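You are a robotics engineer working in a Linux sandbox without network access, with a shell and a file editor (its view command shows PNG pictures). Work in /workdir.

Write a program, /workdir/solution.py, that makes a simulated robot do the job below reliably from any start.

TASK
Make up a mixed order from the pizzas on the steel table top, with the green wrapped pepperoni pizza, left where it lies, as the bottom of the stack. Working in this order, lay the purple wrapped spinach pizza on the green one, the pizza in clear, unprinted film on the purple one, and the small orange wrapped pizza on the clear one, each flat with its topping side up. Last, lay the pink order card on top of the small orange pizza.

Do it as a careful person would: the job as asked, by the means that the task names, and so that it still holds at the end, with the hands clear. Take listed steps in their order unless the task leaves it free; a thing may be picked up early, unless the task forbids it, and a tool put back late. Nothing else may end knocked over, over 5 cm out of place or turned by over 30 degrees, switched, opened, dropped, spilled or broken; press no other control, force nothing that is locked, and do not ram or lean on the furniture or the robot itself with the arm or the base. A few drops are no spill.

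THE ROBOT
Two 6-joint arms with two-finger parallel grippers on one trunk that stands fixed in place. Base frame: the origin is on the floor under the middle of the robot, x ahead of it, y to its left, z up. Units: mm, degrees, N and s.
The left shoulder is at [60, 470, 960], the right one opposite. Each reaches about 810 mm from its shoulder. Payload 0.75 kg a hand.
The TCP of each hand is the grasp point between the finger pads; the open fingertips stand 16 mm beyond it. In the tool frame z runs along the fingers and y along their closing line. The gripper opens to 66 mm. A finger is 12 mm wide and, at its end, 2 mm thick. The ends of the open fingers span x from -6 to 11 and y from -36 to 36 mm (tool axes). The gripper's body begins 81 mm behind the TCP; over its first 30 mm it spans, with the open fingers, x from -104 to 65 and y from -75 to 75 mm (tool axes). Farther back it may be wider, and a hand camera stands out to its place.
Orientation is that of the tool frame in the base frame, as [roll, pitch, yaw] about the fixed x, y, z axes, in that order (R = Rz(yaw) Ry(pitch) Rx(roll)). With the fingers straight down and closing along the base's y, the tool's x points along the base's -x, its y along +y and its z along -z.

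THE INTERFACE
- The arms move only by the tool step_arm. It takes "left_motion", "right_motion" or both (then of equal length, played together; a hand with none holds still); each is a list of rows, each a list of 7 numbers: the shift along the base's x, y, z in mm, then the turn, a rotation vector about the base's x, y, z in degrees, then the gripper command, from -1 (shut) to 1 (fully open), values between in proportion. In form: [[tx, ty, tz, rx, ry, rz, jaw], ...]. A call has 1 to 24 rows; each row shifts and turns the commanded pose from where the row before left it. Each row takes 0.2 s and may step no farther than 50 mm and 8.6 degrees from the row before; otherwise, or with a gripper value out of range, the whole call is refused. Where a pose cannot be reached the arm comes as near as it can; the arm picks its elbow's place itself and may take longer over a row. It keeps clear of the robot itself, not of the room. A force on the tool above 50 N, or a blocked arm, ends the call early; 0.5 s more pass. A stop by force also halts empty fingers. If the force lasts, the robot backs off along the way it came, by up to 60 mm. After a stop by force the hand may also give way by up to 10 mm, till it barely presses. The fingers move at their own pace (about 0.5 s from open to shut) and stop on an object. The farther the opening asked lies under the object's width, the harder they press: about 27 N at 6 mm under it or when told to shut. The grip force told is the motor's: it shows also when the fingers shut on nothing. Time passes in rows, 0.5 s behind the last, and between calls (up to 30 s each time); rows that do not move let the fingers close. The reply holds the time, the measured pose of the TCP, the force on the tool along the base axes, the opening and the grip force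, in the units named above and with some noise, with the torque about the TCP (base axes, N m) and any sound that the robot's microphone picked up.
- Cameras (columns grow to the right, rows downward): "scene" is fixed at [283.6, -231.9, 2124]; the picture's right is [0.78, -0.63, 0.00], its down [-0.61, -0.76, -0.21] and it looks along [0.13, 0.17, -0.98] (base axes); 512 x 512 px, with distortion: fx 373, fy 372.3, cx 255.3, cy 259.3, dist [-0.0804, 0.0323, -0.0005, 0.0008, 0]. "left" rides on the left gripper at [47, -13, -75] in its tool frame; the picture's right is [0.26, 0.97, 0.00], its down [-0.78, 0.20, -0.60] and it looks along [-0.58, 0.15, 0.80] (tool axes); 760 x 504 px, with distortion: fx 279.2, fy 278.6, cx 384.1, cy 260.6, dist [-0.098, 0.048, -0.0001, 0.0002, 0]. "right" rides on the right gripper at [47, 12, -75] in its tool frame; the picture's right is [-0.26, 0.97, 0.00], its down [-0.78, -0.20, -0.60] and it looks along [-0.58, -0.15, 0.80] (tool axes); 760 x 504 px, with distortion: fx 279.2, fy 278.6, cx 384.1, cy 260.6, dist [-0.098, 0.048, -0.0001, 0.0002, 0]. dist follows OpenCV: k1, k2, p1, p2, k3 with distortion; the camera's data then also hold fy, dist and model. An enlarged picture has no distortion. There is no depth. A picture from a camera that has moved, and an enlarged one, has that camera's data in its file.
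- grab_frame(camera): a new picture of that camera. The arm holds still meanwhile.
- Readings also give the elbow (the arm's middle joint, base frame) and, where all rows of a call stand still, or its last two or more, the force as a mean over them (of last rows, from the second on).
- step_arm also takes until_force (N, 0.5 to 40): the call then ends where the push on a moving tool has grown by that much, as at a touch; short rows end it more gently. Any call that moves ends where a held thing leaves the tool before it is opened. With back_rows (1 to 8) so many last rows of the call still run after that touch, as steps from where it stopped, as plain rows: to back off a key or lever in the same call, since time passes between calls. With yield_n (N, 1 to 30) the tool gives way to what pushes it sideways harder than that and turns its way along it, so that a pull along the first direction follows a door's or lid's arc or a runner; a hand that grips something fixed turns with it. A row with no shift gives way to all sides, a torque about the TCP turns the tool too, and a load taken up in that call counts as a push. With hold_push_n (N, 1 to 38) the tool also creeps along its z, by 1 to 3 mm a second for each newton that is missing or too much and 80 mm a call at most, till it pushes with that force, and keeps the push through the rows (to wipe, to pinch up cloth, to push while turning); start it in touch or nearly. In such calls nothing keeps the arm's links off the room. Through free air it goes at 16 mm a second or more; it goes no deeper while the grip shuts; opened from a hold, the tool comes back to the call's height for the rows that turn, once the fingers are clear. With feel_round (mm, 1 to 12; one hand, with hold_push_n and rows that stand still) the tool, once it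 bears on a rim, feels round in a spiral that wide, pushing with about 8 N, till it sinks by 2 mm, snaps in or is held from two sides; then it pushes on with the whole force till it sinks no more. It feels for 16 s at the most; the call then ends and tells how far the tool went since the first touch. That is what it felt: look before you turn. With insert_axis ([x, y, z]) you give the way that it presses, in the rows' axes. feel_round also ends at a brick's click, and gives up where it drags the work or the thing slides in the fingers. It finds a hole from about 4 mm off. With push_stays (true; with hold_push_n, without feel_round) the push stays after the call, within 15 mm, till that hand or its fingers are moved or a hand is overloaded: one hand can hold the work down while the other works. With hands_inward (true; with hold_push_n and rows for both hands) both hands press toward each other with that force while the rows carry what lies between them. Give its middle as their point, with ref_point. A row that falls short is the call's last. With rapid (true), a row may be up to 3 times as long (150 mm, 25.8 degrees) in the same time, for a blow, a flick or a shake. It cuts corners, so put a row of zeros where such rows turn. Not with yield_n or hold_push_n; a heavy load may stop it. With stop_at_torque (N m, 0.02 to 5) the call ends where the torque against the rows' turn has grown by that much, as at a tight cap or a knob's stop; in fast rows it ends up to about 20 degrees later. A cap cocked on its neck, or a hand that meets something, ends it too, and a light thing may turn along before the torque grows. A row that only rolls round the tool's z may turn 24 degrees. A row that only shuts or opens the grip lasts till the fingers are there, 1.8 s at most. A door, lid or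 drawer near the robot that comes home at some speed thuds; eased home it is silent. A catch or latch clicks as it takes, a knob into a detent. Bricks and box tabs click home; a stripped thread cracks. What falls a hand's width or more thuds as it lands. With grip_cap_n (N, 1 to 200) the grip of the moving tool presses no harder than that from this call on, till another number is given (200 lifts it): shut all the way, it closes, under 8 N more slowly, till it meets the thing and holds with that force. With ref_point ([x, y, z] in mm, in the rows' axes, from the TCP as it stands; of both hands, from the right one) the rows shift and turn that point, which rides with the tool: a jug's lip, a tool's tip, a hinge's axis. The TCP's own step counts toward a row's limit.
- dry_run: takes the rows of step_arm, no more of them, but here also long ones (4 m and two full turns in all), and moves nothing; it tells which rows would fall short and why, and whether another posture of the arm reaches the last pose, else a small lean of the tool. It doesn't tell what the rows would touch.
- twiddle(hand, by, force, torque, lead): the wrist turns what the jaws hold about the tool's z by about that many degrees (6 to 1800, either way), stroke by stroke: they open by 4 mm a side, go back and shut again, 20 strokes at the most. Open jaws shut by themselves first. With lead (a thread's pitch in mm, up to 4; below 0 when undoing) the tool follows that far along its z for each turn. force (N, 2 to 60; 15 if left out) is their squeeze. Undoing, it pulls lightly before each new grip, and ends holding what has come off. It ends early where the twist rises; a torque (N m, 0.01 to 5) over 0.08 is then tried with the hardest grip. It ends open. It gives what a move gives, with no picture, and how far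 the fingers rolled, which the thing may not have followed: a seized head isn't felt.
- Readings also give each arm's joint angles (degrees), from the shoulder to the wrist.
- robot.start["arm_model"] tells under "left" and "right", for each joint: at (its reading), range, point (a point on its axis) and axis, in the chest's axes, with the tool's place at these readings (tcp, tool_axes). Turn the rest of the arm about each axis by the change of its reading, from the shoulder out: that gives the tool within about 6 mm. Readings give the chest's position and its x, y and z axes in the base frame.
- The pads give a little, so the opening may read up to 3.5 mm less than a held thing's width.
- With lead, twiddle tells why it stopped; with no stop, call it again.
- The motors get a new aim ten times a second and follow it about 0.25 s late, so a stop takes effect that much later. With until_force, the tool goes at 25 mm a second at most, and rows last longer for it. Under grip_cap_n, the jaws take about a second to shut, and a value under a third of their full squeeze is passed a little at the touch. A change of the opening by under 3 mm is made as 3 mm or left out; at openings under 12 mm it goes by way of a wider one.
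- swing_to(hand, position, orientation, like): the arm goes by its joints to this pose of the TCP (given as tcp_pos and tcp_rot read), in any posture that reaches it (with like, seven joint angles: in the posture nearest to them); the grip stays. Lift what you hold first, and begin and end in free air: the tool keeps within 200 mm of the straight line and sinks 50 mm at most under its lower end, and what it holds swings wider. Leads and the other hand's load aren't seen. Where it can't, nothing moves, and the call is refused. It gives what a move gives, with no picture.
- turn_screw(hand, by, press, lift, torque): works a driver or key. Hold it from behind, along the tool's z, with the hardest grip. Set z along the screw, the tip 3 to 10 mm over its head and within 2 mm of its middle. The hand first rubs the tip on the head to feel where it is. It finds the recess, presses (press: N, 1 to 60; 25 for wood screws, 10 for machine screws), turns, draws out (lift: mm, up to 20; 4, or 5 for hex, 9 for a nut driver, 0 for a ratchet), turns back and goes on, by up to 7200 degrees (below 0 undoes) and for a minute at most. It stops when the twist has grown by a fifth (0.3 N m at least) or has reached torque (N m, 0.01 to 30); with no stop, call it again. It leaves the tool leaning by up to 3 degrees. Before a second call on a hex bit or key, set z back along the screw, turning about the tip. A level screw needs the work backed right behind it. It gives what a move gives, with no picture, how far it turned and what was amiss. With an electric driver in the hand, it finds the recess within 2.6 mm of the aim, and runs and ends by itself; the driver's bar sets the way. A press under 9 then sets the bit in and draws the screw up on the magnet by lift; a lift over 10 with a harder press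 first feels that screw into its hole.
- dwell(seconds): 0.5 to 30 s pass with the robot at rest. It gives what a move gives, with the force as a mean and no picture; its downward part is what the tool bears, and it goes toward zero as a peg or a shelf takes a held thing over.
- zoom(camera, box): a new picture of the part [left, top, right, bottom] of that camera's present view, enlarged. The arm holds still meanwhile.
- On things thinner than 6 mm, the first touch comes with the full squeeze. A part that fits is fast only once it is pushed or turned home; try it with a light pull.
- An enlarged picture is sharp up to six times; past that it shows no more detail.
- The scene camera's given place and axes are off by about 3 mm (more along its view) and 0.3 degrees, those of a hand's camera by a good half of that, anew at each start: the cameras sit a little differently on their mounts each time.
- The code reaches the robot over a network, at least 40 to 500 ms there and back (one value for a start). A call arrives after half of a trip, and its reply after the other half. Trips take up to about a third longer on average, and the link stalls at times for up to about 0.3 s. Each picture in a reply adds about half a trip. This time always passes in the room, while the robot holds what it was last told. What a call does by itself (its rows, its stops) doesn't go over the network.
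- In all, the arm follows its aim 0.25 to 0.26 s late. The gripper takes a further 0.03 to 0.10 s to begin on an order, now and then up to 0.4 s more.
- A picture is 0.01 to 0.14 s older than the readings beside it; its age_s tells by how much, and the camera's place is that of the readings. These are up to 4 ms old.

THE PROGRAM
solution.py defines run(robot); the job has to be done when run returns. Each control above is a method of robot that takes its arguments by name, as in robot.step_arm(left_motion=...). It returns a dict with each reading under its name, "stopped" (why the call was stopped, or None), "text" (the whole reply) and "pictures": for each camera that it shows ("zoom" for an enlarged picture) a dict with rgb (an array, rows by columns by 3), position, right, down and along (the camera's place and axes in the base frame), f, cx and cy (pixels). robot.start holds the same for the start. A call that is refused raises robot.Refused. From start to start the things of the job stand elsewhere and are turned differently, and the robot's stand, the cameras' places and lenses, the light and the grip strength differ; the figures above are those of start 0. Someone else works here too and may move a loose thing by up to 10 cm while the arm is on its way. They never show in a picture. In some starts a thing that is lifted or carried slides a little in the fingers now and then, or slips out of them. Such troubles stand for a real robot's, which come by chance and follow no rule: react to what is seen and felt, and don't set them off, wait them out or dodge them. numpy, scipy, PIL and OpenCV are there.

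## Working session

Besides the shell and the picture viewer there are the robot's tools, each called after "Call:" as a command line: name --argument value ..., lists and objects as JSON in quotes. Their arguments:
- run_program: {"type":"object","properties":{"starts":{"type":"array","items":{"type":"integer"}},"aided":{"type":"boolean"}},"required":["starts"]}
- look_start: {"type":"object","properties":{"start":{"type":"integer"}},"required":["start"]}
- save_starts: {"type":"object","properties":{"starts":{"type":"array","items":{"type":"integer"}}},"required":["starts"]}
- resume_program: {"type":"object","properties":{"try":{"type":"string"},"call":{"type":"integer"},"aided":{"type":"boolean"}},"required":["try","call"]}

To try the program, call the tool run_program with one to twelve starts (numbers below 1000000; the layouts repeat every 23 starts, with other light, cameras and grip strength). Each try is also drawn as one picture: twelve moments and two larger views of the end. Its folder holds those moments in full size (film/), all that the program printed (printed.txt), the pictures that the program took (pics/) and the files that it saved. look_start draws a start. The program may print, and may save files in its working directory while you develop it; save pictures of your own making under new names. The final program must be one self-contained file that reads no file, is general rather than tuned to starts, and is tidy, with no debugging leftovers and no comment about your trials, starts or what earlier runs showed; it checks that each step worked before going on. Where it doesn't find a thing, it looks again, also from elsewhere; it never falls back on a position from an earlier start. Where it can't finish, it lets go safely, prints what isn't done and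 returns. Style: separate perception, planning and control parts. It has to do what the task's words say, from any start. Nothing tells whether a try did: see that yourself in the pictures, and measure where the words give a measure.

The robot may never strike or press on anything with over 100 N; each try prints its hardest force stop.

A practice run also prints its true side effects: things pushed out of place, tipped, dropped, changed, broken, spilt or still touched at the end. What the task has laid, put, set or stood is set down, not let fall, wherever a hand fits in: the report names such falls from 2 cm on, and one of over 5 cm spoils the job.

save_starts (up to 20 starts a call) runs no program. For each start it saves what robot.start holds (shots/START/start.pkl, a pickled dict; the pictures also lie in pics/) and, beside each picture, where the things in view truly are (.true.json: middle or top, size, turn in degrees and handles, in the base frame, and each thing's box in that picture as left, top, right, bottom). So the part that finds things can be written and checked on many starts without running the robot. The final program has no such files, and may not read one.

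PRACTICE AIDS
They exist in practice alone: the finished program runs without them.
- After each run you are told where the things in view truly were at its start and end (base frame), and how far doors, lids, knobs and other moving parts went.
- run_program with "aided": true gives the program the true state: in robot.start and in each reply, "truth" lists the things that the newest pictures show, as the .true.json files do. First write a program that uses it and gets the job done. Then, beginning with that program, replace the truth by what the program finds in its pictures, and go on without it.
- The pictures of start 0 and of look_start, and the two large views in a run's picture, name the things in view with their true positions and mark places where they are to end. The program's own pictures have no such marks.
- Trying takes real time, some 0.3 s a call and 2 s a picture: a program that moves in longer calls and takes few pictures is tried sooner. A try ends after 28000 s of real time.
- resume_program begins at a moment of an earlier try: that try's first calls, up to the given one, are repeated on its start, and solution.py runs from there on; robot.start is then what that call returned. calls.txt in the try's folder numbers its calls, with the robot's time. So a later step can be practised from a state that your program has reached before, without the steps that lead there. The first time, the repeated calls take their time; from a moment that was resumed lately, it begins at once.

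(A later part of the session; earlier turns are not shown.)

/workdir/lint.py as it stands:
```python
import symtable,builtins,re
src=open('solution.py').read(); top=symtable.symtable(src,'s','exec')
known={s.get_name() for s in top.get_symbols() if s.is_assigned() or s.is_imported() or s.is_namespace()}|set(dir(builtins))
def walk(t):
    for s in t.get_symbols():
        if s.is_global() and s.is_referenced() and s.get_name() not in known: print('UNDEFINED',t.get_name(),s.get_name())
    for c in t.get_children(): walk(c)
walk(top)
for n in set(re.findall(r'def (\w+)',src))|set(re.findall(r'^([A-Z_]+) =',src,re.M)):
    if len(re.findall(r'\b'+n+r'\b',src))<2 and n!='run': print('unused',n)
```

```bash
cd /workdir && cat src/g_job.py
```

```text
# ------------------------------------------------------------------ the job

WORK_MIDDLE, WORK_REACH = (700, 0), (300, 800)      # the area in front of the robot that is searched
PIZZA_WEIGHT = 4.2          # N
CENTRED = 10.0              # a pizza this near the middle of the one below needs no more pushing
ASKEW = 20.0                # one this far off it can't be left so
# For the calibration: the pizza's place in the row, counted from the hand's side, then the
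# hand's yaw outward from the arm's line, its pitch and its roll.
CALIBRATION_VIEWS = ((0, 0, 5, 0), (0, 25, 25, -30), (0, 20, 0, 50), (1, 35, 30, 40), (1, 15, 0, 0), (2, 30, 5, 0))


class Job:
    def __init__(self, robot):
        self.robot = robot
        self.calibration = Calibration({hand: Chain(robot.start, hand) for hand in HANDS})
        self.arms = {hand: Arm(robot, hand, self.calibration) for hand in HANDS}
        self.camera = SceneCamera(robot)
        self.world = World(Table(np.array([500, 0, WORKTOP_HEIGHT]), heading(0)), {})
        self.least_pinch = 4.5  # the least depth of a pinch on the card that is worth trying
        self.busy = None        # the arm that is away from its rest
        self.way_down = []      # poses that lead a held thing back onto the table

    # -------- looking

    def zoom(self, centre, reach):
        return self.calibration.scene(self.camera.zoom(centre, reach))

    def overview(self):
        return self.calibration.scene(self.camera.whole())

    def look_at(self, hand, point, side=15, pitch=10, roll=0):
        """Point a hand's camera at a point; returns the arm, or None if it can't get there."""
        move = self.approach(view_moves(self.arms[hand].reach, point, side, pitch, roll), FULL_OPENING)
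        return move and self.arms[hand]

    def views(self):
        """Pictures to search in: the whole scene, enlarged parts of it, then views from the hands."""
        table = self.world.table
        spots = [table.point + table.inward * 100 + table.along * aside for aside in (0, -280, 280, -560, 560)]
        self.rest()
        yield self.overview()
        for spot in spots:
            yield self.zoom(spot, 310)
        for spot in spots:
            arm = self.look_at(self.reaches(spot)[0].hand, spot)
            if arm:
                picture = self.calibration.hand_view(arm.hand, arm.joints, arm.picture())
                self.rest()
                yield picture

    def glance(self, pizza, reach=45):
        """The pizza, if it is within `reach` of where it is expected."""
        picture = self.zoom(pizza.top, pizza.radius + reach + 10)
        return dev_seen(  #DEV
            find_pizza(picture, pizza.kind, pizza.top, reach, pizza.radius))  #DEV
        return find_pizza(picture, pizza.kind, pizza.top, reach, pizza.radius)

    def search(self, kind, floors, pictures):
        """A pizza that lies flat anywhere over the table, at one of the heights `floors`."""
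        radius = self.world.pizzas[kind].radius if kind in self.world.pizzas else None
        for picture in pictures:
            for floor in floors:
                top = at_height(WORK_MIDDLE, floor + kind.thickness * (radius or np.mean(kind.radii)))
                pizza = find_pizza(picture, kind, top, WORK_REACH, radius)
                pizza = pizza and self.glance(pizza)
                if pizza:
                    return pizza
        return None

    def find_row(self):
        """Find the four pizzas and the table's edge."""
        z, row = self.calibration.table_z, []
        for kind in STACK_ORDER:
            row.append(self.search(kind, [z], self.views()))
            if row[-1] is None:
                raise Trouble(f"the {kind.name} isn't to be seen")
        table = find_table(self.overview(), row, z)
        if table is None:
            raise Trouble("the table's edge isn't to be seen")
        table = trace_table([self.zoom(pizza.top, pizza.radius + 60) for pizza in row], table, row)
        self.world = World(table, dict(zip(STACK_ORDER, row)))

    def calibrate(self, hand):
        """Look at the pizzas from several postures, and fit the calibration to what is seen."""
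        for place, side, pitch, roll in CALIBRATION_VIEWS:
            pizza = sorted(self.world.pizzas.values(), key=lambda pizza: -SIDE[hand] * pizza.top[1])[place]
            arm = self.look_at(hand, pizza.top, side, pitch, roll)
            if arm is None:
                continue
            top = at_height(pizza.top, self.calibration.table_z + pizza.thickness)
            raw, close = self.camera.zoom(top, pizza.radius + 30), arm.picture()
            overhead = self.calibration.scene(raw)
            pizza = find_pizza(overhead, pizza.kind, top, 110, pizza.radius)
            matched = pizza and match_top(overhead, self.calibration.hand_view(hand, arm.joints, close),
                                          pizza.top, pizza.radius)
            print('view', hand, place, pizza and pizza.kind.name, matched and len(matched[0]))  #DEV
            if matched:
                self.world.pizzas[pizza.kind] = pizza
                rays = (matched[0] - overhead.position) @ overhead.axes
                self.calibration.add(Sighting(hand, arm.joints, raw, rays, close, matched[1], pizza.thickness))
        if self.calibration.count(hand) < 3:
            raise Trouble(f"the {hand} camera's pictures don't match those from above")

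    def survey(self):
        for arm in self.arms.values():
            self.busy = arm
            self.rest()
        self.find_row()
        for hand in reversed(HANDS):
            if self.calibration.count(hand) < 3:
                self.calibrate(hand)
        self.find_row()
        dev_calib(self)  #DEV
        with suppress(Trouble):
            self.locate_card(self.world.pizzas[GREEN])
        return True

    def slide(self, points, z):
        """Points seen from above, moved along their lines of sight to another height."""
        return self.calibration.scene(self.camera.frame).slide(points, z)

    def locate(self, kind, base):
        """Find a pizza on the table, on `base` or leaning on it, and note where it is."""
        known = self.world.pizzas[kind]
        seen = self.glance(known) or self.search(kind, [self.world.table.z, base.top[2]], self.views())
        if seen is None:
            raise Trouble(f"the {kind.name} isn't to be seen")
        top = seen.top
        for _ in range(2):
            top = self.slide(top, self.world.floor(top, base, known.radius) + known.thickness)
        self.world.pizzas[kind] = replace(known, top=top)
        if abs(top[2] - seen.top[2]) > 3: dev_seen(self.world.pizzas[kind])  #DEV
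        return self.world.pizzas[kind]

    def follow(self, kind):
        """Note where the stack's top pizza is now; a covered one stays as it was last seen."""
        known = self.world.pizzas[kind]
        covered = any(other.top[2] > known.top[2] and level_distance(other.top, known.top) < known.radius
                      for other in self.world.pizzas.values())
        seen = not covered and self.glance(known, 110)
        if seen:
            self.world.pizzas[kind] = replace(known, top=seen.top)
        return self.world.pizzas[kind]

    def glance_card(self, near):
        return dev_seen(  #DEV
            find_card(self.zoom(near, 130), near, 50))  #DEV
        return find_card(self.zoom(near, 130), near, 50)

    def search_card(self):
        for picture in self.views():
            card = find_card(picture, at_height(WORK_MIDDLE, self.world.table.z), WORK_REACH)
            card = card and self.glance_card(card.middle)
            if card:
                return card
        raise Trouble("the card isn't to be seen")

    def locate_card(self, base):
        """Find the card, on the table or on `base`, and note where it is."""
        card = self.world.card and self.glance_card(self.world.card.middle)
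        if not (card and card.whole):
            card = self.search_card()
        self.world.card = Card(self.slide(card.corners, self.world.floor(card.middle, base) + CARD_THICKNESS))
        return self.world.card

    # -------- moving

    def approach(self, moves, opening):
        """Take a hand to the beginning of the first move that can be made, and return that move."""
        for move in moves:
            arm = self.arms[move.hand]
            route = arm.reach.route(arm.joints, move.poses, self.world)
            if route:
                if self.busy is not arm:
                    self.rest()
                self.busy = arm
                arm.grip(opening)
                if arm.travel(route):
                    return move
        return None

    def rest(self):
        """Take the hand that is at work up and back to its rest."""
        arm, table = self.busy, self.world.table
        if arm is None:
            return
        posture = rest_posture(arm.reach, table)
        if not (arm.command_known and self.approach([Move(arm.hand, [arm.reach.pose(posture)])], FULL_OPENING)):
            arm.move(arm.reach.way_up(arm.joints, table.z + SAFE_HEIGHT), free=False)
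            halfway = (arm.joints + posture) / 2 - [0, 15, 0, 0, 0, 0]
            if not (arm.swing(posture) or arm.swing(halfway) and arm.swing(posture)):
                raise Trouble(f"the {arm.hand} arm finds no way back to its rest")
        self.busy = None

    def reaches(self, point):
        """Both arms' reaches, the one nearer to the point first."""
        return sorted((arm.reach for arm in self.arms.values()),
                      key=lambda reach: level_distance(point, reach.chain.shoulder))

    def let_go(self):
        """After trouble: set down what is still held, and take the hand clear."""
        arm, way_down, self.way_down = self.busy, self.way_down, []
        if arm is None:
            return
        with suppress(Trouble):
            arm.move([arm.pose], free=False)
        with suppress(Trouble):
            if arm.holding and way_down:
                arm.move(way_down, 10, free=False)
        for _ in range(3):
            with suppress(Trouble):
                arm.load = (0.0, 0.0)
                if arm.holding:
                    arm.release()
                way_out = arm.reach.way_out(arm.joints, 20 if arm.opening == 0 else 0)
                arm.move(way_out[:1], 15, free=False)
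                arm.grip(max(arm.opening, DRAG_OPENING))
                arm.move(way_out[1:], 15, free=False)
                self.rest()
                return
        raise Trouble(f"the {arm.hand} hand doesn't come clear")

    def drag(self, spots, shift, force):
        """Press the fingertips on a thing and slide it; False if no arm can."""
        move = self.approach(drag_moves(self.reaches(spots[0]), self.world, spots, shift), DRAG_OPENING)
        if move is None:
            return False
        arm, (_, on, moved, off) = self.busy, move.poses
        arm.move([on], 5, free=False)
        arm.press_along(moved, force)
        dev_truth(self, 'dragged %s %s' % (shift, arm.reading[arm.hand + '_wrist_force']))  #DEV
        arm.move([off], 8, free=False)
        self.rest()
        return True

    def pull(self, pulled, clear):
        """Slide the gripped thing over the table, and leave it there."""
        self.busy.move([pulled], 4, free=False)
        self.busy.release()
        self.busy.move([clear], 12)

    # -------- the pizzas

    def sound_top(self, kind):
        """The stack's top pizza; None if it has been moved, and is being put right first."""
        top, place = self.follow(kind), STACK_ORDER.index(kind)
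        askew = place and level_distance(top.top, self.world.pizzas[STACK_ORDER[place - 1]].top) > ASKEW
        return None if askew and not self.stack_pizza(kind) else top

    def stack_pizza(self, kind):
        """Do the next thing toward having a pizza on the stack; True once it is seen there."""
        base = self.sound_top(STACK_ORDER[STACK_ORDER.index(kind) - 1])
        if base is None:
            return False
        dev_sabotage(self, 'before', kind)  #DEV
        pizza = self.locate(kind, base)
        off_middle = level_distance(pizza.top, base.top)
        print('== pizza', kind.name, 'off %.0f overhang %.0f' % (off_middle, pizza.radius - self.world.table.depth(pizza.top)))  #DEV
        if off_middle < CENTRED:
            return True
        if off_middle < base.radius - 15:
            return not (self.push(pizza, base.top) or off_middle > ASKEW
                        and self.drag(press_spots(self.world, pizza), at_height(base.top - pizza.top, 0), 2))
        if self.take_pizza(pizza):
            self.lay_pizza(pizza, base)
        return False

    def push(self, pizza, target):
        """Push a pizza by its rim till its middle is over `target`; False if no arm can."""
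        reaches = sorted(self.reaches(pizza.top), key=lambda reach: self.arms[reach.hand] is not self.busy)
        move = self.approach(push_moves(reaches, self.world, pizza, target), 0)
        if move is None:
            return False
        self.busy.move(move.poses[1:2], 5, free=False)
        self.world.pizzas[pizza.kind] = replace(pizza, top=at_height(target, pizza.top[2]))
        self.busy.move(move.poses[2:], 12)
        return True

    def take_pizza(self, pizza):
        """Clamp a pizza's rim; False if it had moved, or first had to come farther over the edge."""
        depth = GRIP_SHARE * pizza.radius
        move = self.approach((move for reach in self.reaches(pizza.top)
                              for move in grip_moves(reach.hand, self.world, pizza, depth, 12, EDGE_GAP)
                              if move.depth > 12), FULL_OPENING)
        if move is None:
            if not self.drag(press_spots(self.world, pizza), way_to_edge(self.world, pizza, 35), 10):
                raise Trouble(f"no arm reaches the {pizza.kind.name}")
            return False
        arm, (_, grip, *pull) = self.busy, move.poses
        seen = self.glance(pizza)
        if seen is None or level_distance(seen.top, pizza.top) > 5:
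            return False
        arm.move([grip], 8, free=False)
        arm.grip(pizza.thickness + 8, pizza.thickness + 2, 0)
        dev_truth(self, 'gripped depth %.0f width %.1f of %.1f force %.1f' % (move.depth, arm.width, pizza.thickness, arm.reading[arm.hand + '_grip_force']))  #DEV
        if not -7 < arm.width - pizza.thickness < 12:
            raise Trouble(f"the fingers closed to {arm.width:.0f} mm, not on the {pizza.kind.name}")
        if pull:
            self.pull(*pull)
        return not pull

    def check_hold(self, hold, width):
        """The hold on a pizza as it is seen and felt now; `width` was the opening before the lift."""
        arm = self.busy
        expected = hold.pizza_at(arm.pose)
        seen = self.glance(expected, 70)
        print('held: width %.1f -> %.1f' % (width, arm.width), seen and (seen.top - expected.top) @ arm.pose.rot)  #DEV
        if not arm.holding:
            raise Trouble(f"the {expected.kind.name} has slipped out of the fingers")
        return Hold(replace(expected, top=(seen or expected).top), arm.pose, arm.width - width)

    def plan_lay(self, hold, base):
        arm = self.busy
        for move in lay_moves(arm.hand, self.world, arm.aim, hold, base):
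            if arm.reach.path(arm.joints, move.poses):
                return move.poses
        raise Trouble("the stack is out of the arm's reach")

    def lay_pizza(self, pizza, base):
        """Carry the clamped pizza low along the table's edge, then over the stack, and set it down."""
        arm = self.busy
        hold, width, grip = Hold(pizza, arm.pose), arm.width, arm.aim
        arm.load, self.way_down = (PIZZA_WEIGHT, pizza.radius - hold.depth + TIP), [grip]
        arm.move([Pose(grip.tip + UP * 8, hand_rot(arm.hand, yaw_of(grip.ahead), hold.pitch))], 5, free=False)
        hold = self.check_hold(hold, width)
        beside = self.plan_lay(hold, base)[0]
        if hold.firm and level_distance(beside.tip, grip.tip) > 20:
            dev_sabotage(self, 'low', pizza.kind, beside)  #DEV
            arm.move([beside], 20)
            self.way_down = [Pose(at_height(beside.tip, grip.tip[2]), grip.rot)]
            hold = self.check_hold(hold, width)
        if not hold.firm:
            raise Trouble(f"the {pizza.kind.name} has slid in the fingers")
        base = self.follow(base.kind)
        beside, raised, above, _ = self.plan_lay(hold, base)
        self.way_down[:0] = [raised, beside]
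        dev_sabotage(self, 'high', pizza.kind, raised, above)  #DEV
        arm.move([beside, raised, above], 15)
        hold = self.check_hold(hold, width)
        above, down = self.plan_lay(hold, base)[2:]
        arm.move([above, down], 4, free=False)
        dev_truth(self, 'down')  #DEV
        self.way_down = []
        arm.release()
        self.world.pizzas[pizza.kind] = hold.pizza_at(down)
        arm.move([down.shifted(-down.ahead * (hold.depth + 18))], 10, free=False)

    # -------- the card

    def place_card(self):
        """Do the next thing toward having the card on the stack; True once it is seen there."""
        base = self.sound_top(ORANGE)
        if base is None:
            return False
        dev_sabotage(self, 'before', None)  #DEV
        card = self.locate_card(base)
        off_middle = level_distance(card.middle, base.top)
        print('== card off %.0f overhang %.1f' % (off_middle, -self.world.table.depth(card.corners).min()))  #DEV
        if off_middle < base.radius:
            return True
        if self.take_card(card):
            self.lay_card(card, base)
        return False

    def take_card(self, card):
        """Pinch the card's edge; False if it had moved, or first had to come farther over the edge."""
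        move = self.approach((move for reach in self.reaches(card.middle)
                              for move in grip_moves(reach.hand, self.world, card, PINCH_DEPTH, 2, EDGE_GAP / 2)
                              if move.depth > self.least_pinch and card.whole), FULL_OPENING)
        if move is None:
            shift = way_to_edge(self.world, card, PINCH_DEPTH + EDGE_GAP)
            away = heading(yaw_of(card.middle - self.world.pizzas[GREEN].top))
            if not self.drag([card.middle + away * card.extent(away) * share for share in (0, 0.35, 0.7)], shift, 4):
                raise Trouble("no arm reaches the card")
            return False
        arm, picture = self.busy, self.zoom(card.middle, 130)
        seen = find_card(picture, card.middle, 50)
        if seen is None or level_distance(seen.middle, card.middle) > 4:
            return False
        lead = arm.pose.ahead * fingertip_lead(picture, arm.pose.tip, arm.pose.rot)
        print('lead %.1f' % (lead @ arm.pose.ahead))  #DEV
        pinch, *pull = (pose.shifted(-lead) for pose in move.poses[1:])
        arm.move([pinch], 6, free=False)
        arm.grip(0)
        dev_truth(self, 'pinched depth %.0f width %.1f' % (move.depth, arm.width))  #DEV
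        if not arm.holding:
            self.least_pinch = min(move.depth + 3, 0.75 * PINCH_DEPTH)
            arm.release()
            raise Trouble("the fingers shut beside the card")
        if pull:
            self.pull(*pull)
        return not pull

    def lay_card(self, card, base):
        arm = self.busy
        self.way_down = [arm.aim.shifted(UP * 20), arm.aim]
        arm.move(self.way_down[:1], 6, free=False)
        seen = self.glance_card(card.middle + UP * 20)
        if not arm.holding:
            raise Trouble("the card didn't come along with the hand")
        if not (seen and seen.whole):
            seen = Card(card.corners + UP * 20)
        move = next((move for move in card_moves(arm.reach, arm.pose, seen, base)
                     if arm.reach.path(arm.joints, move.poses)), None)
        if move is None:
            raise Trouble("the stack's top is out of the arm's reach")
        *carry, dip, down, out, up = move.poses
        self.way_down[:0] = carry[-2::-1]
        dev_sabotage(self, 'high', None, *carry[-2:])  #DEV
        arm.move(carry, 18)
        arm.move([dip], 5, free=False)
        dev_truth(self, 'dip')  #DEV
        self.way_down, self.world.card = [], None
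        arm.grip(CARD_OPENING)
        arm.move([down], 4, free=False)
        dev_truth(self, 'down')  #DEV
        arm.move([out, up], 6, free=False)

    # -------- the whole

    def work_at(self, step):
        """Repeat a step until it sees its work done; after trouble, clear up and begin it anew."""
        troubles = 0
        for _ in range(14):
            try:
                if step():
                    return
            except (Trouble, self.robot.Refused) as trouble:
                print(f"Trouble: {trouble}")
                dev_truth(self, 'trouble', 'scene')  #DEV
                self.let_go()
                troubles += 1
                if troubles > 3:
                    raise
        self.let_go()
        raise Trouble("the step doesn't come to an end")


def run(robot):
    dev_start(robot)  #DEV
    job = Job(robot)
    steps = [("find the pizzas and the table", job.survey)]
    for base, kind in zip(STACK_ORDER, STACK_ORDER[1:]):
        steps.append((f"lay the {kind.name} on the {base.name}", lambda kind=kind: job.stack_pizza(kind)))
    steps.append(("lay the order card on the orange pizza", job.place_card))
    try:
        while steps:
            job.work_at(steps[0][1])
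            print(f"Done: {steps.pop(0)[0]}.")
        job.rest()
    except (Trouble, robot.Refused) as trouble:
        print(f"Stopped, as {trouble}. Not done: {'; '.join(name for name, _ in steps)}.")
    finally:  #DEV
        dev_end(job)  #DEV
```

```bash
cd /workdir && cat src/a_head.py src/e_plan.py
```

```text
"""Stack three pizzas on the green one and lay the order card on top.

Each pizza is clamped at the part of its rim that overhangs the table, laid on the stack with
the lower finger just clear of it, and pushed to the middle.  The card is taken by its faces at
the table's edge.  Units are mm and degrees, in the base frame.

Parts: geometry and arm model, perception, calibration, planning, control, the job.
"""
from contextlib import suppress
from copy import copy
from dataclasses import dataclass, replace

import cv2
import numpy as np
from scipy import ndimage, signal, stats
from scipy.optimize import least_squares
from scipy.spatial.transform import Rotation

HANDS = ("left", "right")
SIDE = {"left": 1.0, "right": -1.0}
UP = np.array([0.0, 0.0, 1.0])
TIP = 16.0                  # the fingertips stand this far beyond the TCP
FULL_OPENING = 66.0


class Trouble(Exception):
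    """A step did not work; the message says what was seen or felt."""


# ------------------------------------------------------------------ planning

GRIP_SHARE = 0.45           # how far the fingers should reach over a pizza's rim, of its radius
PINCH_DEPTH = 16.0          # how far they should reach over the card's edge
CARD_OPENING = 24.0         # lets the card tip down between the fingers
DRAG_OPENING = 14.0         # two fingertips side by side keep a dragged thing from turning
EDGE_GAP = 7.0              # between the lower fingertip and the table or the stack
SAFE_HEIGHT = 200.0         # of the TCP over the table, for swings and long moves


@dataclass
class Pose:
    """A pose of the hand, given by the point between its fingertips."""
    tip: np.ndarray
    rot: np.ndarray

    @classmethod
    def of_tcp(cls, position, rot):
        return cls(position + rot[:, 2] * TIP, rot)

    @property
    def tcp(self):
        return self.tip - self.ahead * TIP

    @property
    def ahead(self):
        return self.rot[:, 2]

    def shifted(self, shift):
        return Pose(self.tip + shift, self.rot)

    def at_height(self, z):
        return Pose(at_height(self.tip, z), self.rot)


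def hand_rot(hand, yaw, pitch=0.0, roll=0.0):
    """Fingers pointing toward `yaw` and down by `pitch`.

    At roll 0 one finger is above the other, with the camera on the inner side; at roll 90 they
    are side by side, with the camera below.
    """
    flat = np.array([[0, 0, 1.0], [0, 1.0, 0], [-1.0, 0, 0]])
    return turn(UP * yaw) @ turn([0, pitch, 0]) @ turn([SIDE[hand] * (roll - 90), 0, 0]) @ flat


def hand_outline(opening):
    """Points on the outside of the fingers, the gripper's body and its camera, from between the fingertips."""
    fingers = [(x, side * (opening / 2 + thick), -back)
               for back, thick, wide in ((0, 3, 5), (20, 11, 9), (40, 20, 13), (65, 38, 18), (97, 42, 25))
               for x in (-wide, wide) for side in (-1, 1)]
    body = [(x, side * y, -back) for back in (97, 130) for side in (-1, 1)
            for x, y in ((-104, 30), (-70, 30), (-35, 75), (35, 75), (65, 35))]
    camera = [(x, side * 40, -back) for x, back in ((75, 72), (95, 100)) for side in (-1, 1)]
    return np.array(fingers + body + camera, float)


@dataclass
class World:
    """What has been seen of the table and of the things that lie on it."""
    table: Table
    pizzas: dict
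    card: Card = None

    def floor(self, middle, base, radius=0.0):
        """The height under the middle of a thing that lies on `base` or on the table, or of a disc that leans."""
        beyond = level_distance(middle, base.top) - base.radius
        share = 1.0 if beyond <= 0 else radius / (radius + beyond) * np.clip((radius + 2 - beyond) / 16, 0, 1)
        return self.table.z + share * (base.top[2] - self.table.z)

    def clearance(self, pose, opening, handled=None):
        """The least gap between a hand and the table or any pizza but the handled one."""
        points = pose.tip + hand_outline(opening) @ pose.rot.T
        gaps = [np.maximum(-self.table.depth(points), points[:, 2] - self.table.z)]
        for pizza in self.pizzas.values():
            if pizza.kind is not getattr(handled, "kind", None):
                beside = np.linalg.norm((points - pizza.top)[:, :2], axis=1) - pizza.radius
                gaps.append(np.maximum(beside, points[:, 2] - pizza.top[2]))
        return float(np.min(gaps))


class Reach:
    """Which ways one arm can go; poses are true ones, joint angles are as they are read."""

    def __init__(self, hand, calibration):
        self.hand, self.calibration = hand, calibration

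    @property
    def chain(self):
        return self.calibration.chains[self.hand]

    def pose(self, joints):
        return Pose.of_tcp(*self.chain.forward(joints))

    def bearing(self, point):
        return yaw_of(point - self.chain.shoulder)

    def allows(self, joints, margin=2.0):
        """Inside the joints' ranges, not folded onto itself, and with neither elbow nor wrist straight."""
        low, high = self.chain.limits.T
        return min(*(joints - low - 1), *(high - joints - 1),
                   joints[2] - 26, 164 - joints[2], abs(joints[4]) - 10) > margin

    @staticmethod
    def untwisted(joints):
        return abs(joints[3]) < 110

    def postures(self, pose):
        """Joint angles for a pose, with the forearm not twisted over."""
        near = [-SIDE[self.hand] * self.bearing(pose.tcp - 200 * pose.ahead), 10, 120, 0, -50, 90]
        joints = self.chain.inverse(pose.tcp, pose.rot, near)
        if joints is None:
            return []
        both = (np.array([joints, joints * [1, 1, 1, 1, -1, 1] + [0, 0, 0, 180, 0, 180]]) + 180) % 360 - 180
        return [posture for posture in both[np.argsort(np.abs(both[:, 3]))]
                if self.allows(posture) and self.untwisted(posture)]

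    def path(self, joints, poses, step=25.0, margin=2.0):
        """Joint angles, row by row, for straight moves through poses; None if the arm can't."""
        rows = []
        for goal in poses:
            start = self.pose(joints)
            shift, twist = goal.tip - start.tip, turn_between(start.rot, goal.rot)
            count = int(np.ceil(max(np.linalg.norm(shift), 5 * np.linalg.norm(twist), 0.1) / step))
            for share in np.arange(1, count + 1) / count:
                pose = Pose(start.tip + shift * share, turn(twist * share) @ start.rot)
                last, joints = joints, self.chain.inverse(pose.tcp, pose.rot, joints)
                if joints is None or not self.allows(joints, margin) or max(abs(joints - last)) > 30 - 2.5 * margin:
                    return None
                rows.append(joints)
        return rows

    def route(self, joints, poses, world):
        """A way to the first pose from which the others can be gone through; None if there is none.

        It is given as the poses to pass, the posture to swing to then (or None), and more poses.
        """
        def leads_on(rows):
            return rows and self.untwisted(rows[-1]) and self.path(rows[-1], poses)

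        def free(rows):
            return all(world.clearance(self.pose(row), FULL_OPENING) > margin for row in rows)

        here, goal, safe = self.pose(joints), poses[0], world.table.z + SAFE_HEIGHT
        margin = min([40] + [world.clearance(end, FULL_OPENING) - 2 for end in (here, goal)])
        rows = self.path(joints, [goal])
        if leads_on(rows) and free(rows):
            return [goal], None, []
        rise = self.way_up(joints, safe)
        for nearer in (0, 50, 100):
            above = goal.at_height(max(safe, goal.tip[2])).shifted(-heading(self.bearing(goal.tip)) * nearer)
            descent = [goal.shifted(UP * (above.tip[2] - goal.tip[2]) / 3), goal]
            rows = self.path(joints, rise + [above] + descent)
            if leads_on(rows) and free(rows):
                return rise + [above] + descent, None, []
            for posture in self.postures(above):
                rows = self.path(posture, descent)
                if leads_on(rows) and free(rows):
                    return rise, posture, descent
        return None

    def way_up(self, joints, height):
        """The pose straight above the hand that is nearest to a height, as a list; empty if there is none."""
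        here = self.pose(joints)
        ways = ([here.at_height(z)] for z in np.arange(height, here.tip[2], -15))
        return next((way for way in ways if self.path(joints, way, margin=0.5)), [])

    def way_out(self, joints, rise):
        """Poses that raise the hand a little and draw it back along its fingers; empty if there are none."""
        here = self.pose(joints).shifted(UP * rise)
        ways = ([here, here.shifted(-here.ahead * back)] for back in (85, 70, 55, 40, 20))
        return next((way for way in ways if self.path(joints, way, margin=0.5)), [])


@dataclass
class Move:
    """Poses for one hand; it goes to the first through free air."""
    hand: str
    poses: list
    depth: float = 0.0      # of a grip


@dataclass
class Hold:
    """A pizza in the fingers, as it lay when the hand was at `pose`."""
    pizza: Pizza
    pose: Pose
    gape: float = 0.0       # how far its weight has prised the fingers open

    @property
    def pitch(self):
        """A carried pizza droops, so the fingers point up a little."""
        return -3 - np.clip(1.5 * self.gape, 0, 4)

    @property
    def depth(self):
        return self.pizza.radius - level_distance(self.pizza.top, self.pose.tip)

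    @property
    def firm(self):
        return self.gape < 3.5 and self.depth > 0.6 * GRIP_SHARE * self.pizza.radius

    def pizza_at(self, pose):
        lever = turn(UP * (yaw_of(pose.ahead) - yaw_of(self.pose.ahead))) @ (self.pizza.top - self.pose.tip)
        return replace(self.pizza, top=pose.tip + at_height(lever, self.pizza.thickness / 2 - 1))


def rest_posture(reach, table):
    """Joint angles that keep an arm high and out of the scene camera's view of the table."""
    tip = at_height(reach.chain.shoulder + [320, SIDE[reach.hand] * 60, 0], table.z + SAFE_HEIGHT)
    return reach.postures(Pose(tip, hand_rot(reach.hand, reach.bearing(tip))))[0]


def view_moves(reach, point, side, pitch, roll):
    """Ways to look at a point with the hand's camera, the nearest to the wished one first."""
    hand, outward = reach.hand, SIDE[reach.hand]
    for distance in (250, 215):
        for more_pitch in (0, -12, 12):
            for more_side in (0, 10, -10, 20, -20):
                yaw = reach.bearing(point) + outward * (side + more_side)
                slope = np.radians(38 + max(pitch + more_pitch, 0) / 3)
                sight = heading(yaw + outward * 15 * np.cos(np.radians(roll))) * np.cos(slope) - UP * np.sin(slope)
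                yield Move(hand, [Pose.of_tcp(point - sight * distance,
                                              hand_rot(hand, yaw, pitch + more_pitch, roll))])


def grip_moves(hand, world, thing, depth, rise, gap):
    """Ways to slip the fingers `depth` deep over what overhangs the table: a stand-off and the grip.

    The hand is `rise` higher than the thing's middle, so that it presses neither that nor anything
    tucked under it onto the table, and the fingertips stay `gap` off the edge.  Where the thing
    overhangs too little, two more poses draw it farther out and take the opened fingers off it.
    """
    table = world.table
    for skew in (0, 8, -8, 16, -16, 25, -25, 35, -35):
        yaw = yaw_of(table.inward) - SIDE[hand] * skew
        ahead = heading(yaw)
        rim = thing.middle + UP * rise - ahead * thing.extent(ahead)
        room = min(depth, (-table.depth(rim) - gap - 5 * abs(ahead @ table.along)) / (ahead @ table.inward))
        poses = [Pose(rim + ahead * room, hand_rot(hand, yaw))]
        if room < 0.94 * depth - 2:
            poses.append(poses[0].shifted(-table.inward * (depth - room + 2)))
            poses.append(poses[1].shifted(-ahead * (room + 12)))
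        for stand_off in (40, 25, 12):
            ready = Pose(rim - ahead * stand_off, poses[0].rot)
            if room > 3 and all(world.clearance(pose, FULL_OPENING, thing) > 2 for pose in (ready, poses[0])):
                yield Move(hand, [ready] + poses, room)


def lay_moves(hand, world, start, hold, base):
    """Ways to carry a held pizza low over the table and onto `base`, those nearest its middle first.

    The pizza ends as far in as it can while the lower finger has room to open.
    """
    table, pizza = world.table, hold.pizza_at(start)
    lever, lift = at_height(pizza.middle - start.tip, 0), base.top[2] + pizza.thickness / 2 + 28
    options = []
    for skew in np.arange(-40, 41, 5.0):
        yaw = yaw_of(table.inward) + skew
        rot, held = hand_rot(hand, yaw, -0.5), turn(UP * (yaw - yaw_of(start.ahead))) @ lever
        down = Pose(base.top - held / np.linalg.norm(held) * base.radius + UP * (pizza.thickness / 2 + 1), rot)
        while world.clearance(down, FULL_OPENING, pizza) < EDGE_GAP:
            blocked = World(table, {}).clearance(down, FULL_OPENING) < EDGE_GAP
            down = down.shifted(-table.inward if blocked else -heading(yaw))
        off_middle = level_distance(down.tip + held, base.top)
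        if off_middle < base.radius - 15 and table.depth((down.tip + held + base.top) / 2) > 12:
            options.append((off_middle + 0.3 * abs(skew + SIDE[hand] * 20), down))
    for _, down in sorted(options, key=lambda option: option[0]):
        gap = level_distance(pizza.top, base.top) - pizza.radius - base.radius - 45
        beside = start.shifted(table.along * np.sign((base.top - pizza.top) @ table.along) * max(gap, 0))
        above = Pose(at_height(down.tip, lift), hand_rot(hand, yaw_of(down.ahead), hold.pitch))
        raised = Pose(at_height(beside.tip, lift), hand_rot(hand, yaw_of(start.ahead), hold.pitch))
        yield Move(hand, [beside, raised, above, down])


def push_moves(reaches, world, pizza, target):
    """Ways to push a pizza's middle to `target` with shut fingers: before, after, and drawn back."""
    way = heading(yaw_of(target - pizza.top))
    begin = pizza.middle - way * (pizza.radius + 18)
    end = at_height(target, begin[2]) - way * pizza.radius
    for reach in reaches:
        for pitch, roll in ((10, 0), (0, 0), (20, 0), (50, 90), (35, 90), (70, 90)):
            for skew in (0, 12, -12, 25, -25, 45, -45):
                rot = hand_rot(reach.hand, yaw_of(way) + skew, pitch, roll)
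                poses = [Pose(begin, rot), Pose(end, rot), Pose(begin, rot)]
                if all(world.clearance(pose, 0, pizza) > 2 for pose in poses):
                    yield Move(reach.hand, poses)


def press_spots(world, pizza):
    """Spots on the near side of a pizza's top."""
    return [pizza.top - world.table.inward * (pizza.radius - inside) for inside in (55, 40, 25)]


def drag_moves(reaches, world, spots, shift):
    """Ways to press the fingertips on one of the spots and draw it along: above, on, moved, off."""
    for pitch in (75, 60, 48, 38, 28, 20):
        for skew in (0, 25, -25):
            for reach in reaches:
                rot = hand_rot(reach.hand, reach.bearing(spots[0]) + SIDE[reach.hand] * skew, pitch, 90)
                for spot in spots:
                    on = Pose(spot + UP * 6 * np.cos(np.radians(pitch)), rot)
                    poses = [on.shifted(UP * 25), on, on.shifted(shift), on.shifted(shift + UP * 60)]
                    if all(world.clearance(pose, DRAG_OPENING) > 0 for pose in poses):
                        yield Move(reach.hand, poses)


def way_to_edge(world, thing, overhang):
    """The shift that makes a thing overhang the table's edge by so much, clear of the other things."""
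    table = world.table
    others = [other for other in (*world.pizzas.values(), world.card) if other and other is not thing]
    depth = thing.extent(table.inward) - overhang

    def gap(other, shift):
        return level_distance(thing.middle + shift, other.middle) - thing.radius - other.radius

    def cost(shift):
        return np.linalg.norm(shift) + sum(
            other.radius / 14 * max(0, min(gap(other, 0), 0) * (1 - share) + 15 * share - gap(other, shift * share))
            for other in others for share in np.linspace(0.2, 1, 5))

    return min((table.inward * (depth - table.depth(thing.middle)) + table.along * aside
                for aside in range(-250, 251, 5)), key=cost)


def card_moves(reach, start, card, base):
    """Ways to carry the held card over `base` and dip its far edge onto it.

    The last three poses are for the opened hand: the lower finger lets the near edge down,
    draws out from under it, and rises.
    """
    held = (card.corners - start.tip) @ start.rot * [1, 0, 1]
    for short in (0, 20, 40, 60, 75):
        for skew in (25, 35, 16, 45):
            yaw = reach.bearing(base.top) + SIDE[reach.hand] * skew
            level, dipped, steep = (hand_rot(reach.hand, yaw, pitch) for pitch in (0, 27, 42))
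            flat_tip = base.top - heading(yaw) * short - level @ held.mean(axis=0)
            far = held[np.argmax(held[:, 2])]
            dip = Pose(flat_tip + (level - dipped) @ far + UP * 3, dipped)
            opened = steep[:, 1] * np.sign(steep[2, 1]) * (CARD_OPENING / 2 + 3)
            down = Pose(flat_tip + opened + UP * 5, steep)
            out = down.shifted(UP * 5 - heading(yaw) * (18 - held[:, 2].min()))
            above = dip.shifted(UP * 18)
            raised = Pose(at_height(start.tip, above.tip[2]),
                          hand_rot(reach.hand, reach.bearing(start.tip) + SIDE[reach.hand] * skew, 27))
            yield Move(reach.hand, [start.at_height(above.tip[2]), raised, above, dip,
                                    down, out, out.shifted(UP * 40)])
```

```bash
cd /workdir && cat src/f_ctrl.py; cat exp1.py; cat xs.py; cat devhooks.py; cat build.sh
```

```text
# ------------------------------------------------------------------ control

class Arm:
    """Moves one hand through true poses.

    The joints stop short of their command by friction and sag under weight, so the command leads
    them by that much.  How much it is, is learned from the moves through free air.
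    """
    # Per joint, in degrees: friction, friction and sag per m of the arm's own leverage, sag per N m of load.
    LAG = np.array([[0.15, 0, 0, 0], [0.53, 1.0, 1.8, 0.15], [0.43, 0, 1.4, 0.15],
                    [0.18, 0, 3.5, 0.5], [0.24, 0, 3.8, 0.5], [0.13, 0, 0, 0]])
    LAG_SPREAD = np.array([[0.05, 0, 0, 0], [0.1, 0.2, 0.3, 0.06], [0.08, 0.1, 0.5, 0.08],
                           [0.06, 0, 2, 0.3], [0.06, 0, 2, 0.3], [0.04, 0, 0, 0]])

    def __init__(self, robot, hand, calibration):
        self.robot, self.hand = robot, hand
        self.chain, self.reach = calibration.nominal[hand], Reach(hand, calibration)
        self.reading = robot.start
        self.opening = FULL_OPENING
        self.load = (0.0, 0.0)      # downward force on the hand, and how far beyond the TCP it acts
        self.command = self.chain.forward(self.joints)
        self.command_known = False
        self.aim = self.pose        # where the last move was to end
        self.senses = np.zeros(6)   # which way each joint moved last
        self.lag = self.LAG.copy()
        self.lag_doubt = np.array([np.diag(spread ** 2) for spread in self.LAG_SPREAD])

    @property
    def joints(self):
        return np.array(self.reading[f"{self.hand}_joint angles"])[Chain.MOVING]

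    @property
    def pose(self):
        return self.reach.pose(self.joints)

    @property
    def width(self):
        return self.reading[f"{self.hand}_width"]

    @property
    def holding(self):
        return self.opening == 0 and self.width > 0.5

    def _lag_terms(self, joints):
        force, beyond = self.load
        own, load = self.chain.leverage(joints, beyond)
        return np.stack([-self.senses, -self.senses * np.abs(own), own, force * load], axis=1)

    def _learn(self, aim, moved):
        terms, misses = self._lag_terms(aim), self.joints - aim
        LOG.append(dict(cam='lag', hand=self.hand, terms=terms, misses=misses, moved=moved, lag=self.lag.copy()))  #DEV
        for joint in np.flatnonzero(moved & (np.abs(misses) < 1)):
            doubt = self.lag_doubt[joint] @ terms[joint]
            gain = doubt / (terms[joint] @ doubt + 0.1 ** 2)
            self.lag[joint] += gain * misses[joint]
            self.lag_doubt[joint] -= np.outer(gain, doubt)

    def _check_stop(self):
        stop = self.reading["stopped"] or next((key for key in self.reading if "out of reach" in key), None)
        if stop:
            lead = np.sum(self.lag * self._lag_terms(self.joints), axis=1)
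            self.command, self.command_known = self.chain.forward(self.joints - lead), False
            raise Trouble(f"the {self.hand} arm stopped: {stop}")

    def _play(self, commands, **options):
        """Send the arm through commanded poses, a row to each, or more where a row can't step so far."""
        rows, reached, (position, rot) = [], [], self.command
        for next_position, next_rot in commands:
            shift, twist = next_position - position, turn_between(rot, next_rot)
            count = 1 + int(max(np.linalg.norm(shift) / 45, np.linalg.norm(twist) / 8))
            for _ in range(count):
                position, rot = position + shift / count, turn(twist / count) @ rot
                rows.append([*(np.r_[shift, twist] / count).tolist(), 2 * self.opening / FULL_OPENING - 1])
                reached.append((position, rot))
        for first in range(0, len(rows), 24):
            self.reading = self.robot.step_arm(**{f"{self.hand}_motion": rows[first:first + 24]}, **options)
            self.command = reached[first:first + 24][-1]
            self._check_stop()

    def move(self, poses, step=25.0, free=True, **options):
        """Go straight through poses, by `step` mm a row; `free` says that nothing is touched."""
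        if not poses:
            return
        path = self.reach.path(self.joints, poses, step, 0.0)
        if path is None:
            raise Trouble(f"the {self.hand} arm can't go that way")
        last, runs, commands = self.joints, np.zeros(6), []
        for aim in path:
            moving = np.abs(aim - last) > 0.06
            senses = np.where(moving, np.sign(aim - last), self.senses)
            runs = runs * (senses == self.senses) + np.abs(aim - last) * moving
            last, self.senses = np.where(moving, aim, last), senses
            commands.append(self.chain.forward(aim - np.sum(self.lag * self._lag_terms(aim), axis=1)))
        self.aim = poses[-1]
        self._play(commands, **options)
        miss = np.linalg.norm(self.pose.tip - poses[-1].tip)
        dev_move(self, poses[-1], free)  #DEV
        if free and self.command_known:
            if miss > 15:
                raise Trouble(f"the {self.hand} hand is held {miss:.0f} mm off its aim")
            self._learn(last, runs > 0.4)

    def press_along(self, goal, force):
        """Bear down with a force and slide to `goal`; the robot shifts the commanded pose for that."""
        self.command_known = False
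        self.move([self.aim] * 8 + [goal], 6, free=False, hold_push_n=force, insert_axis=[0, 0, -1])

    def swing(self, aim):
        """Go by the joints to a posture, which fixes the commanded pose; False if the robot finds no way."""
        (position, rot), senses = self.chain.forward(aim), np.sign(aim - self.joints)
        try:
            self.reading = self.robot.swing_to(
                hand=self.hand, position=position.tolist(), like=np.insert(aim, 2, 0).tolist(),
                orientation=Rotation.from_matrix(rot).as_euler("xyz", degrees=True).tolist())
        except self.robot.Refused:
            print('swing refused', self.joints, aim)  #DEV
            return False
        dev_move(self, self.reach.pose(aim), 'swing')  #DEV
        self.command, self.command_known, self.senses = (position, rot), True, senses
        self._check_stop()
        return True

    def travel(self, route):
        """Go along a route; False if its swing can't be made."""
        before, posture, after = route
        self.move(before)
        if posture is not None and not self.swing(posture):
            return False
        self.move(after)
        return True

    def grip(self, *openings):
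        """Take the fingers through openings; a stop on the way doesn't leave them half shut."""
        for opening in openings:
            if opening != self.opening:
                self.opening = opening
                with suppress(Trouble):
                    self._play([self.command])

    def release(self):
        """Open by steps, so that the lower finger lets the thing down gently."""
        self.load = (0.0, 0.0)
        self.grip(*np.minimum(self.width + np.array([4, 10, 16, FULL_OPENING]), FULL_OPENING))

    def picture(self):
        """A new picture of the hand's camera, with that camera given in the tool's frame."""
        picture = Picture.of(self.robot.grab_frame(camera=self.hand)["pictures"][self.hand])
        rot = Rotation.from_euler("xyz", self.reading[f"{self.hand}_tcp_rot"], degrees=True).as_matrix()
        return replace(picture, position=(picture.position - self.reading[f"{self.hand}_tcp_pos"]) @ rot,
                       axes=rot.T @ picture.axes)


class SceneCamera:
    """Takes pictures from above; their camera is given as it is read, not as it is calibrated."""

    def __init__(self, robot):
        self.robot = robot
        self.frame = Picture.of(robot.start["pictures"]["scene"])

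    def whole(self):
        return Picture.of(self.robot.grab_frame(camera="scene")["pictures"]["scene"])

    def zoom(self, centre, reach):
        pixels = self.frame.project(centre + SPOKES * reach)
        size = np.array(self.frame.rgb.shape[1::-1])
        side = min(int(np.ptp(pixels, axis=0).max()), size.min())
        corner = np.clip((pixels.min(axis=0) + pixels.max(axis=0) - side) / 2, 0, size - side).astype(int)
        box = np.r_[corner, corner + side].tolist()
        return Picture.of(self.robot.zoom(camera="scene", box=box)["pictures"]["zoom"])



def run(robot):
    dev_start(robot)
    job = Job(robot); job.work_at(job.survey); job.rest()
    robot.grab_frame(camera='scene')
    def truth(r=None):
        T = {t['name'][:5]: t for t in (r.get('truth', []) if r else dev_true())}
        return T.get('order'), T.get('small')
    table = job.world.table; c0, p0 = truth(); P = job.world.pizzas[ORANGE]; off = P.top - p0['centre']
    rel0 = (np.array(c0['centre']) - p0['centre']) @ table.along
    rng = np.random.default_rng(int(robot.start['pictures']['scene']['rgb'].sum()))
    modes = ['low', 'high', 'light'] * 9; rng.shuffle(modes)
    for i, mode in enumerate(modes):
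      try:
        c, p = truth()
        if not c or c['centre'][2] < 800: print('X gone'); break
        P = replace(P, top=at_height(off + p['centre'], P.top[2])); job.world.pizzas[ORANGE] = P
        rel = (np.array(c['centre']) - p['centre']) @ table.along - rel0
        if (np.array(c['centre']) - c0['centre']) @ table.along < -75 or abs((np.array(c['centre']) - c0['centre']) @ table.inward) > 22: print('X far'); break
        if abs(rel) > 5: mode = 'reset'
        rise = dict(low=5, high=12, light=5, reset=12)[mode]
        move = job.approach((replace(m, poses=[m.poses[1].shifted(-m.poses[1].ahead * 30), m.poses[1]]) for m in grip_moves('right', job.world, P, min(44, P.radius - table.depth(P.top) - 5), rise)), FULL_OPENING)
        arm = job.busy; grip = move.poses[1]; arm.move([grip], 8, free=False)
        out = []; last = [np.array(c['centre'])]
        def log(tag):
            c, p = truth(arm.reading)
            d = np.array(c['centre']) - last[0] if c else np.array([999, 0, 0]); last[0] = last[0] + d
            out.append(f"{tag}:w{arm.width - P.thickness:.0f},d{np.hypot(*d[:2]):.0f},t{c and c['tilt']},p{p['centre'][2] - p0['centre'][2]:.0f}" + (',STOP' if arm.reading['stopped'] else ''))
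        for w in (P.thickness + 8, P.thickness + 2): arm.grip(w); log('g')
        arm.opening = 0
        with suppress(Trouble): arm._play([arm.command], grip_cap_n=7 if mode == 'light' else 200)
        log('G')
        shift = table.inward * (-12 if (np.array(p['centre']) - p0['centre']) @ table.inward > -6 else 4)
        if mode == 'reset': shift = table.along * rel
        arm.move([grip.shifted(shift)], 4, free=False); log('P')
        for w in np.minimum(arm.width + np.array([4, 10, 16, 66]), 66): arm.grip(w); log('r')
        arm._play([arm.command], grip_cap_n=200)
        print('X', mode, ' '.join(out))
      except Trouble as t:
        print('X trouble', t); job.let_go()
import sys,glob,re,collections
n=collections.Counter(); tilt=collections.Counter(); jam=collections.Counter(); sq=collections.Counter(); st=collections.Counter(); dr=collections.Counter()
for d in sorted(glob.glob(f'runs/{sys.argv[1]}*')):
    for l in open(d+'/dev.txt'):
        if not l.startswith('X '): continue
        m=l.split()[1]; S=re.findall(r'(\w):w(-?\d+),d(\d+),t(\w+),p(-?\d+)(,STOP)?',l)
        if not S: print(d,l.strip()[:150]); continue
        n[m]+=1; tilt[m]+=any(s[3]!='None' and int(s[3])>4 for s in S); dr[m]+=any(s[0]=='P' and int(s[2])>2 for s in S)
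        a=any(int(s[2])>5 for s in S if s[0]!='P') or any(int(s[2])>18 for s in S); b=any(s[0] in 'GP' and abs(int(s[1]))>2 for s in S); c=any(s[5] for s in S)
        sq[m]+=a; jam[m]+=b; st[m]+=c
        if a or c or b and m!='light': print(d[9:],l.strip())
for m in n: print(m,n[m],'tilt',tilt[m],'squirt',sq[m],'jam',jam[m],'stop',st[m],'dragged',dr[m])


import pickle, builtins
np.set_printoptions(precision=1, suppress=True, linewidth=200)
DBG, LOG, DEV = [], [], {}
def print(*a):
    with open('dev.txt', 'a') as f: builtins.print(*a, file=f)
    if str(a[0]).startswith(('Trouble', 'Stopped', '!')): builtins.print(*a)
def dev_start(robot):
    DEV['robot'] = robot; DEV['aided'] = 'truth' in robot.start
    pickle.dump(robot.start, open('start.pkl', 'wb'))
def dev_true():
    return DEV['robot'].dry_run(left_motion=[[0, 0, 0, 0, 0, 0, 1]]).get('truth', []) if DEV['aided'] else []
def dev_move(arm, goal, free):
    p = arm.pose; r = arm.reading
    ex = {k: v for k, v in r.items() if k not in DEV['robot'].start and 'allow' not in k}
    print('  %.0f %s %s' % (r['time_s'], arm.hand[0], str(free)[0]), goal.tip.round(), 'err', p.tip - goal.tip, 'q', arm.joints.round().astype(int), 'w', arm.width, ex or '')
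    if 'heard' in ex: print('! heard', ex['heard'], r['time_s'])
def dev_seen(x):
    if x is None: print('seen nothing', DBG[-3:]); return x
    T = dev_true(); name = 'card' if isinstance(x, Card) else x.kind.name
    T = [t for t in T if t['name'].split()[0] == {'card': 'order', 'clea': 'clear-wrapped', 'oran': 'small'}.get(name[:4], 'wrapped')]
    t = min(T, key=lambda t: np.linalg.norm(x.middle - t['centre']), default=None)
    print('seen', name, x.middle, '' if name == 'card' else 'R %.1f' % x.radius, DBG[-1][1:3], t and ('err', (x.middle - t['centre']).round(1).tolist(), t['size'][0] / 2, 'tilt', t['tilt']))
    return x
def dev_truth(job, tag, cam=None):
    if cam: job.robot.grab_frame(camera=cam)
    tip = job.busy.pose.tip if job.busy else np.zeros(3)
    print(tag, tip, [(t['name'][:5], t['centre'], t.get('yaw'), t.get('tilt')) for t in dev_true() if tag == 'trouble' or level_distance(t['centre'], tip) < 170])
    if tag == 'trouble' and job.busy: print(job.busy.reading['text'][-400:])
def dev_calib(job):
    c = job.calibration
    print('calib', c.values[:7], c.values[7:24], c.values[24:], {h: (np.median(v, 0), np.std(v, 0)) for h, v in c.camera_shifts.items()}, [round(float(np.std(c._misses(s))), 2) for s in c.sightings])
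    print('table', job.world.table.point, yaw_of(job.world.table.inward))
def dev_end(job):
    job.robot.zoom(camera='scene', box=[0, 0, 512, 512]) if GREEN not in job.world.pizzas else job.zoom(job.world.pizzas[GREEN].top, 260)
    pickle.dump(LOG, open('log.pkl', 'wb'))
    pickle.dump(dict(shifts=job.calibration.camera_shifts, values=job.calibration.values, sight=[{k: (dict(vars(v), rgb=None) if isinstance(v, Picture) else v) for k, v in vars(s).items()} for s in job.calibration.sightings]), open('calib.pkl', 'wb'))

def dev_sabotage(job, when, kind, *poses):
    if not SABOTAGE: return
    rng = DEV.setdefault('rng', np.random.default_rng(int(job.robot.start['pictures']['scene']['rgb'].sum())))
    plan = DEV.setdefault('plan', {})
    if kind not in plan: plan[kind] = rng.choice(SABOTAGE.get(kind and kind.name[0], ['none']))
    if plan[kind] != when or job.world.pizzas.get(kind) and job.world.pizzas[kind].top[2] > job.world.table.z + 30: return
    plan[kind] = None; table = job.world.table
    if when == 'before':
        p = job.world.pizzas[kind]; d = rng.uniform(45, 100) + (60 if p.radius - table.depth(p.top) > 90 else 0)
        job.push(p, p.top + table.inward * d); job.world.pizzas[kind] = p; job.rest()
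        print('! moved', kind.name[0], round(d)); return
    arm = job.busy; share = rng.uniform(0.25, 0.45 if kind is ORANGE else 0.62) if kind else rng.uniform(0.5, 0.75)
    if when == 'high': arm.move(poses[:1], 15)
    a, b = arm.aim, poses[-1]
    arm.move([Pose(a.tip + (b.tip - a.tip) * share, turn(turn_between(a.rot, b.rot) * share) @ a.rot)], 15)
    print('! dropped', kind and kind.name[0], when, round(share, 2))
    if kind:
        p = job.world.pizzas[kind]; H = job.world.pizzas[STACK_ORDER[STACK_ORDER.index(kind) - 1]].top[2] - table.z
        arm.move([Pose(at_height(arm.aim.tip, table.z + p.thickness / 2 + (0.7 * H if when == 'high' else 2)), hand_rot(arm.hand, yaw_of(arm.aim.ahead)))], 5, free=False)
        arm.release()
    else: arm.grip(40)
    arm.move(arm.reach.way_out(arm.joints, 0), 15, free=False); arm.move([arm.aim.shifted(UP * 30)]); arm.grip(0)
    raise Trouble('sabotage')
SABOTAGE = None
#!/bin/sh
cd /workdir
if [ "$1" = final ]; then cat src/[a-y]_*.py | grep -v '#DEV$' > solution.py; else cat src/[a-y]_*.py devhooks.py $2 > solution.py; fi
python3 -m py_compile solution.py; date
python3 lint.py
```

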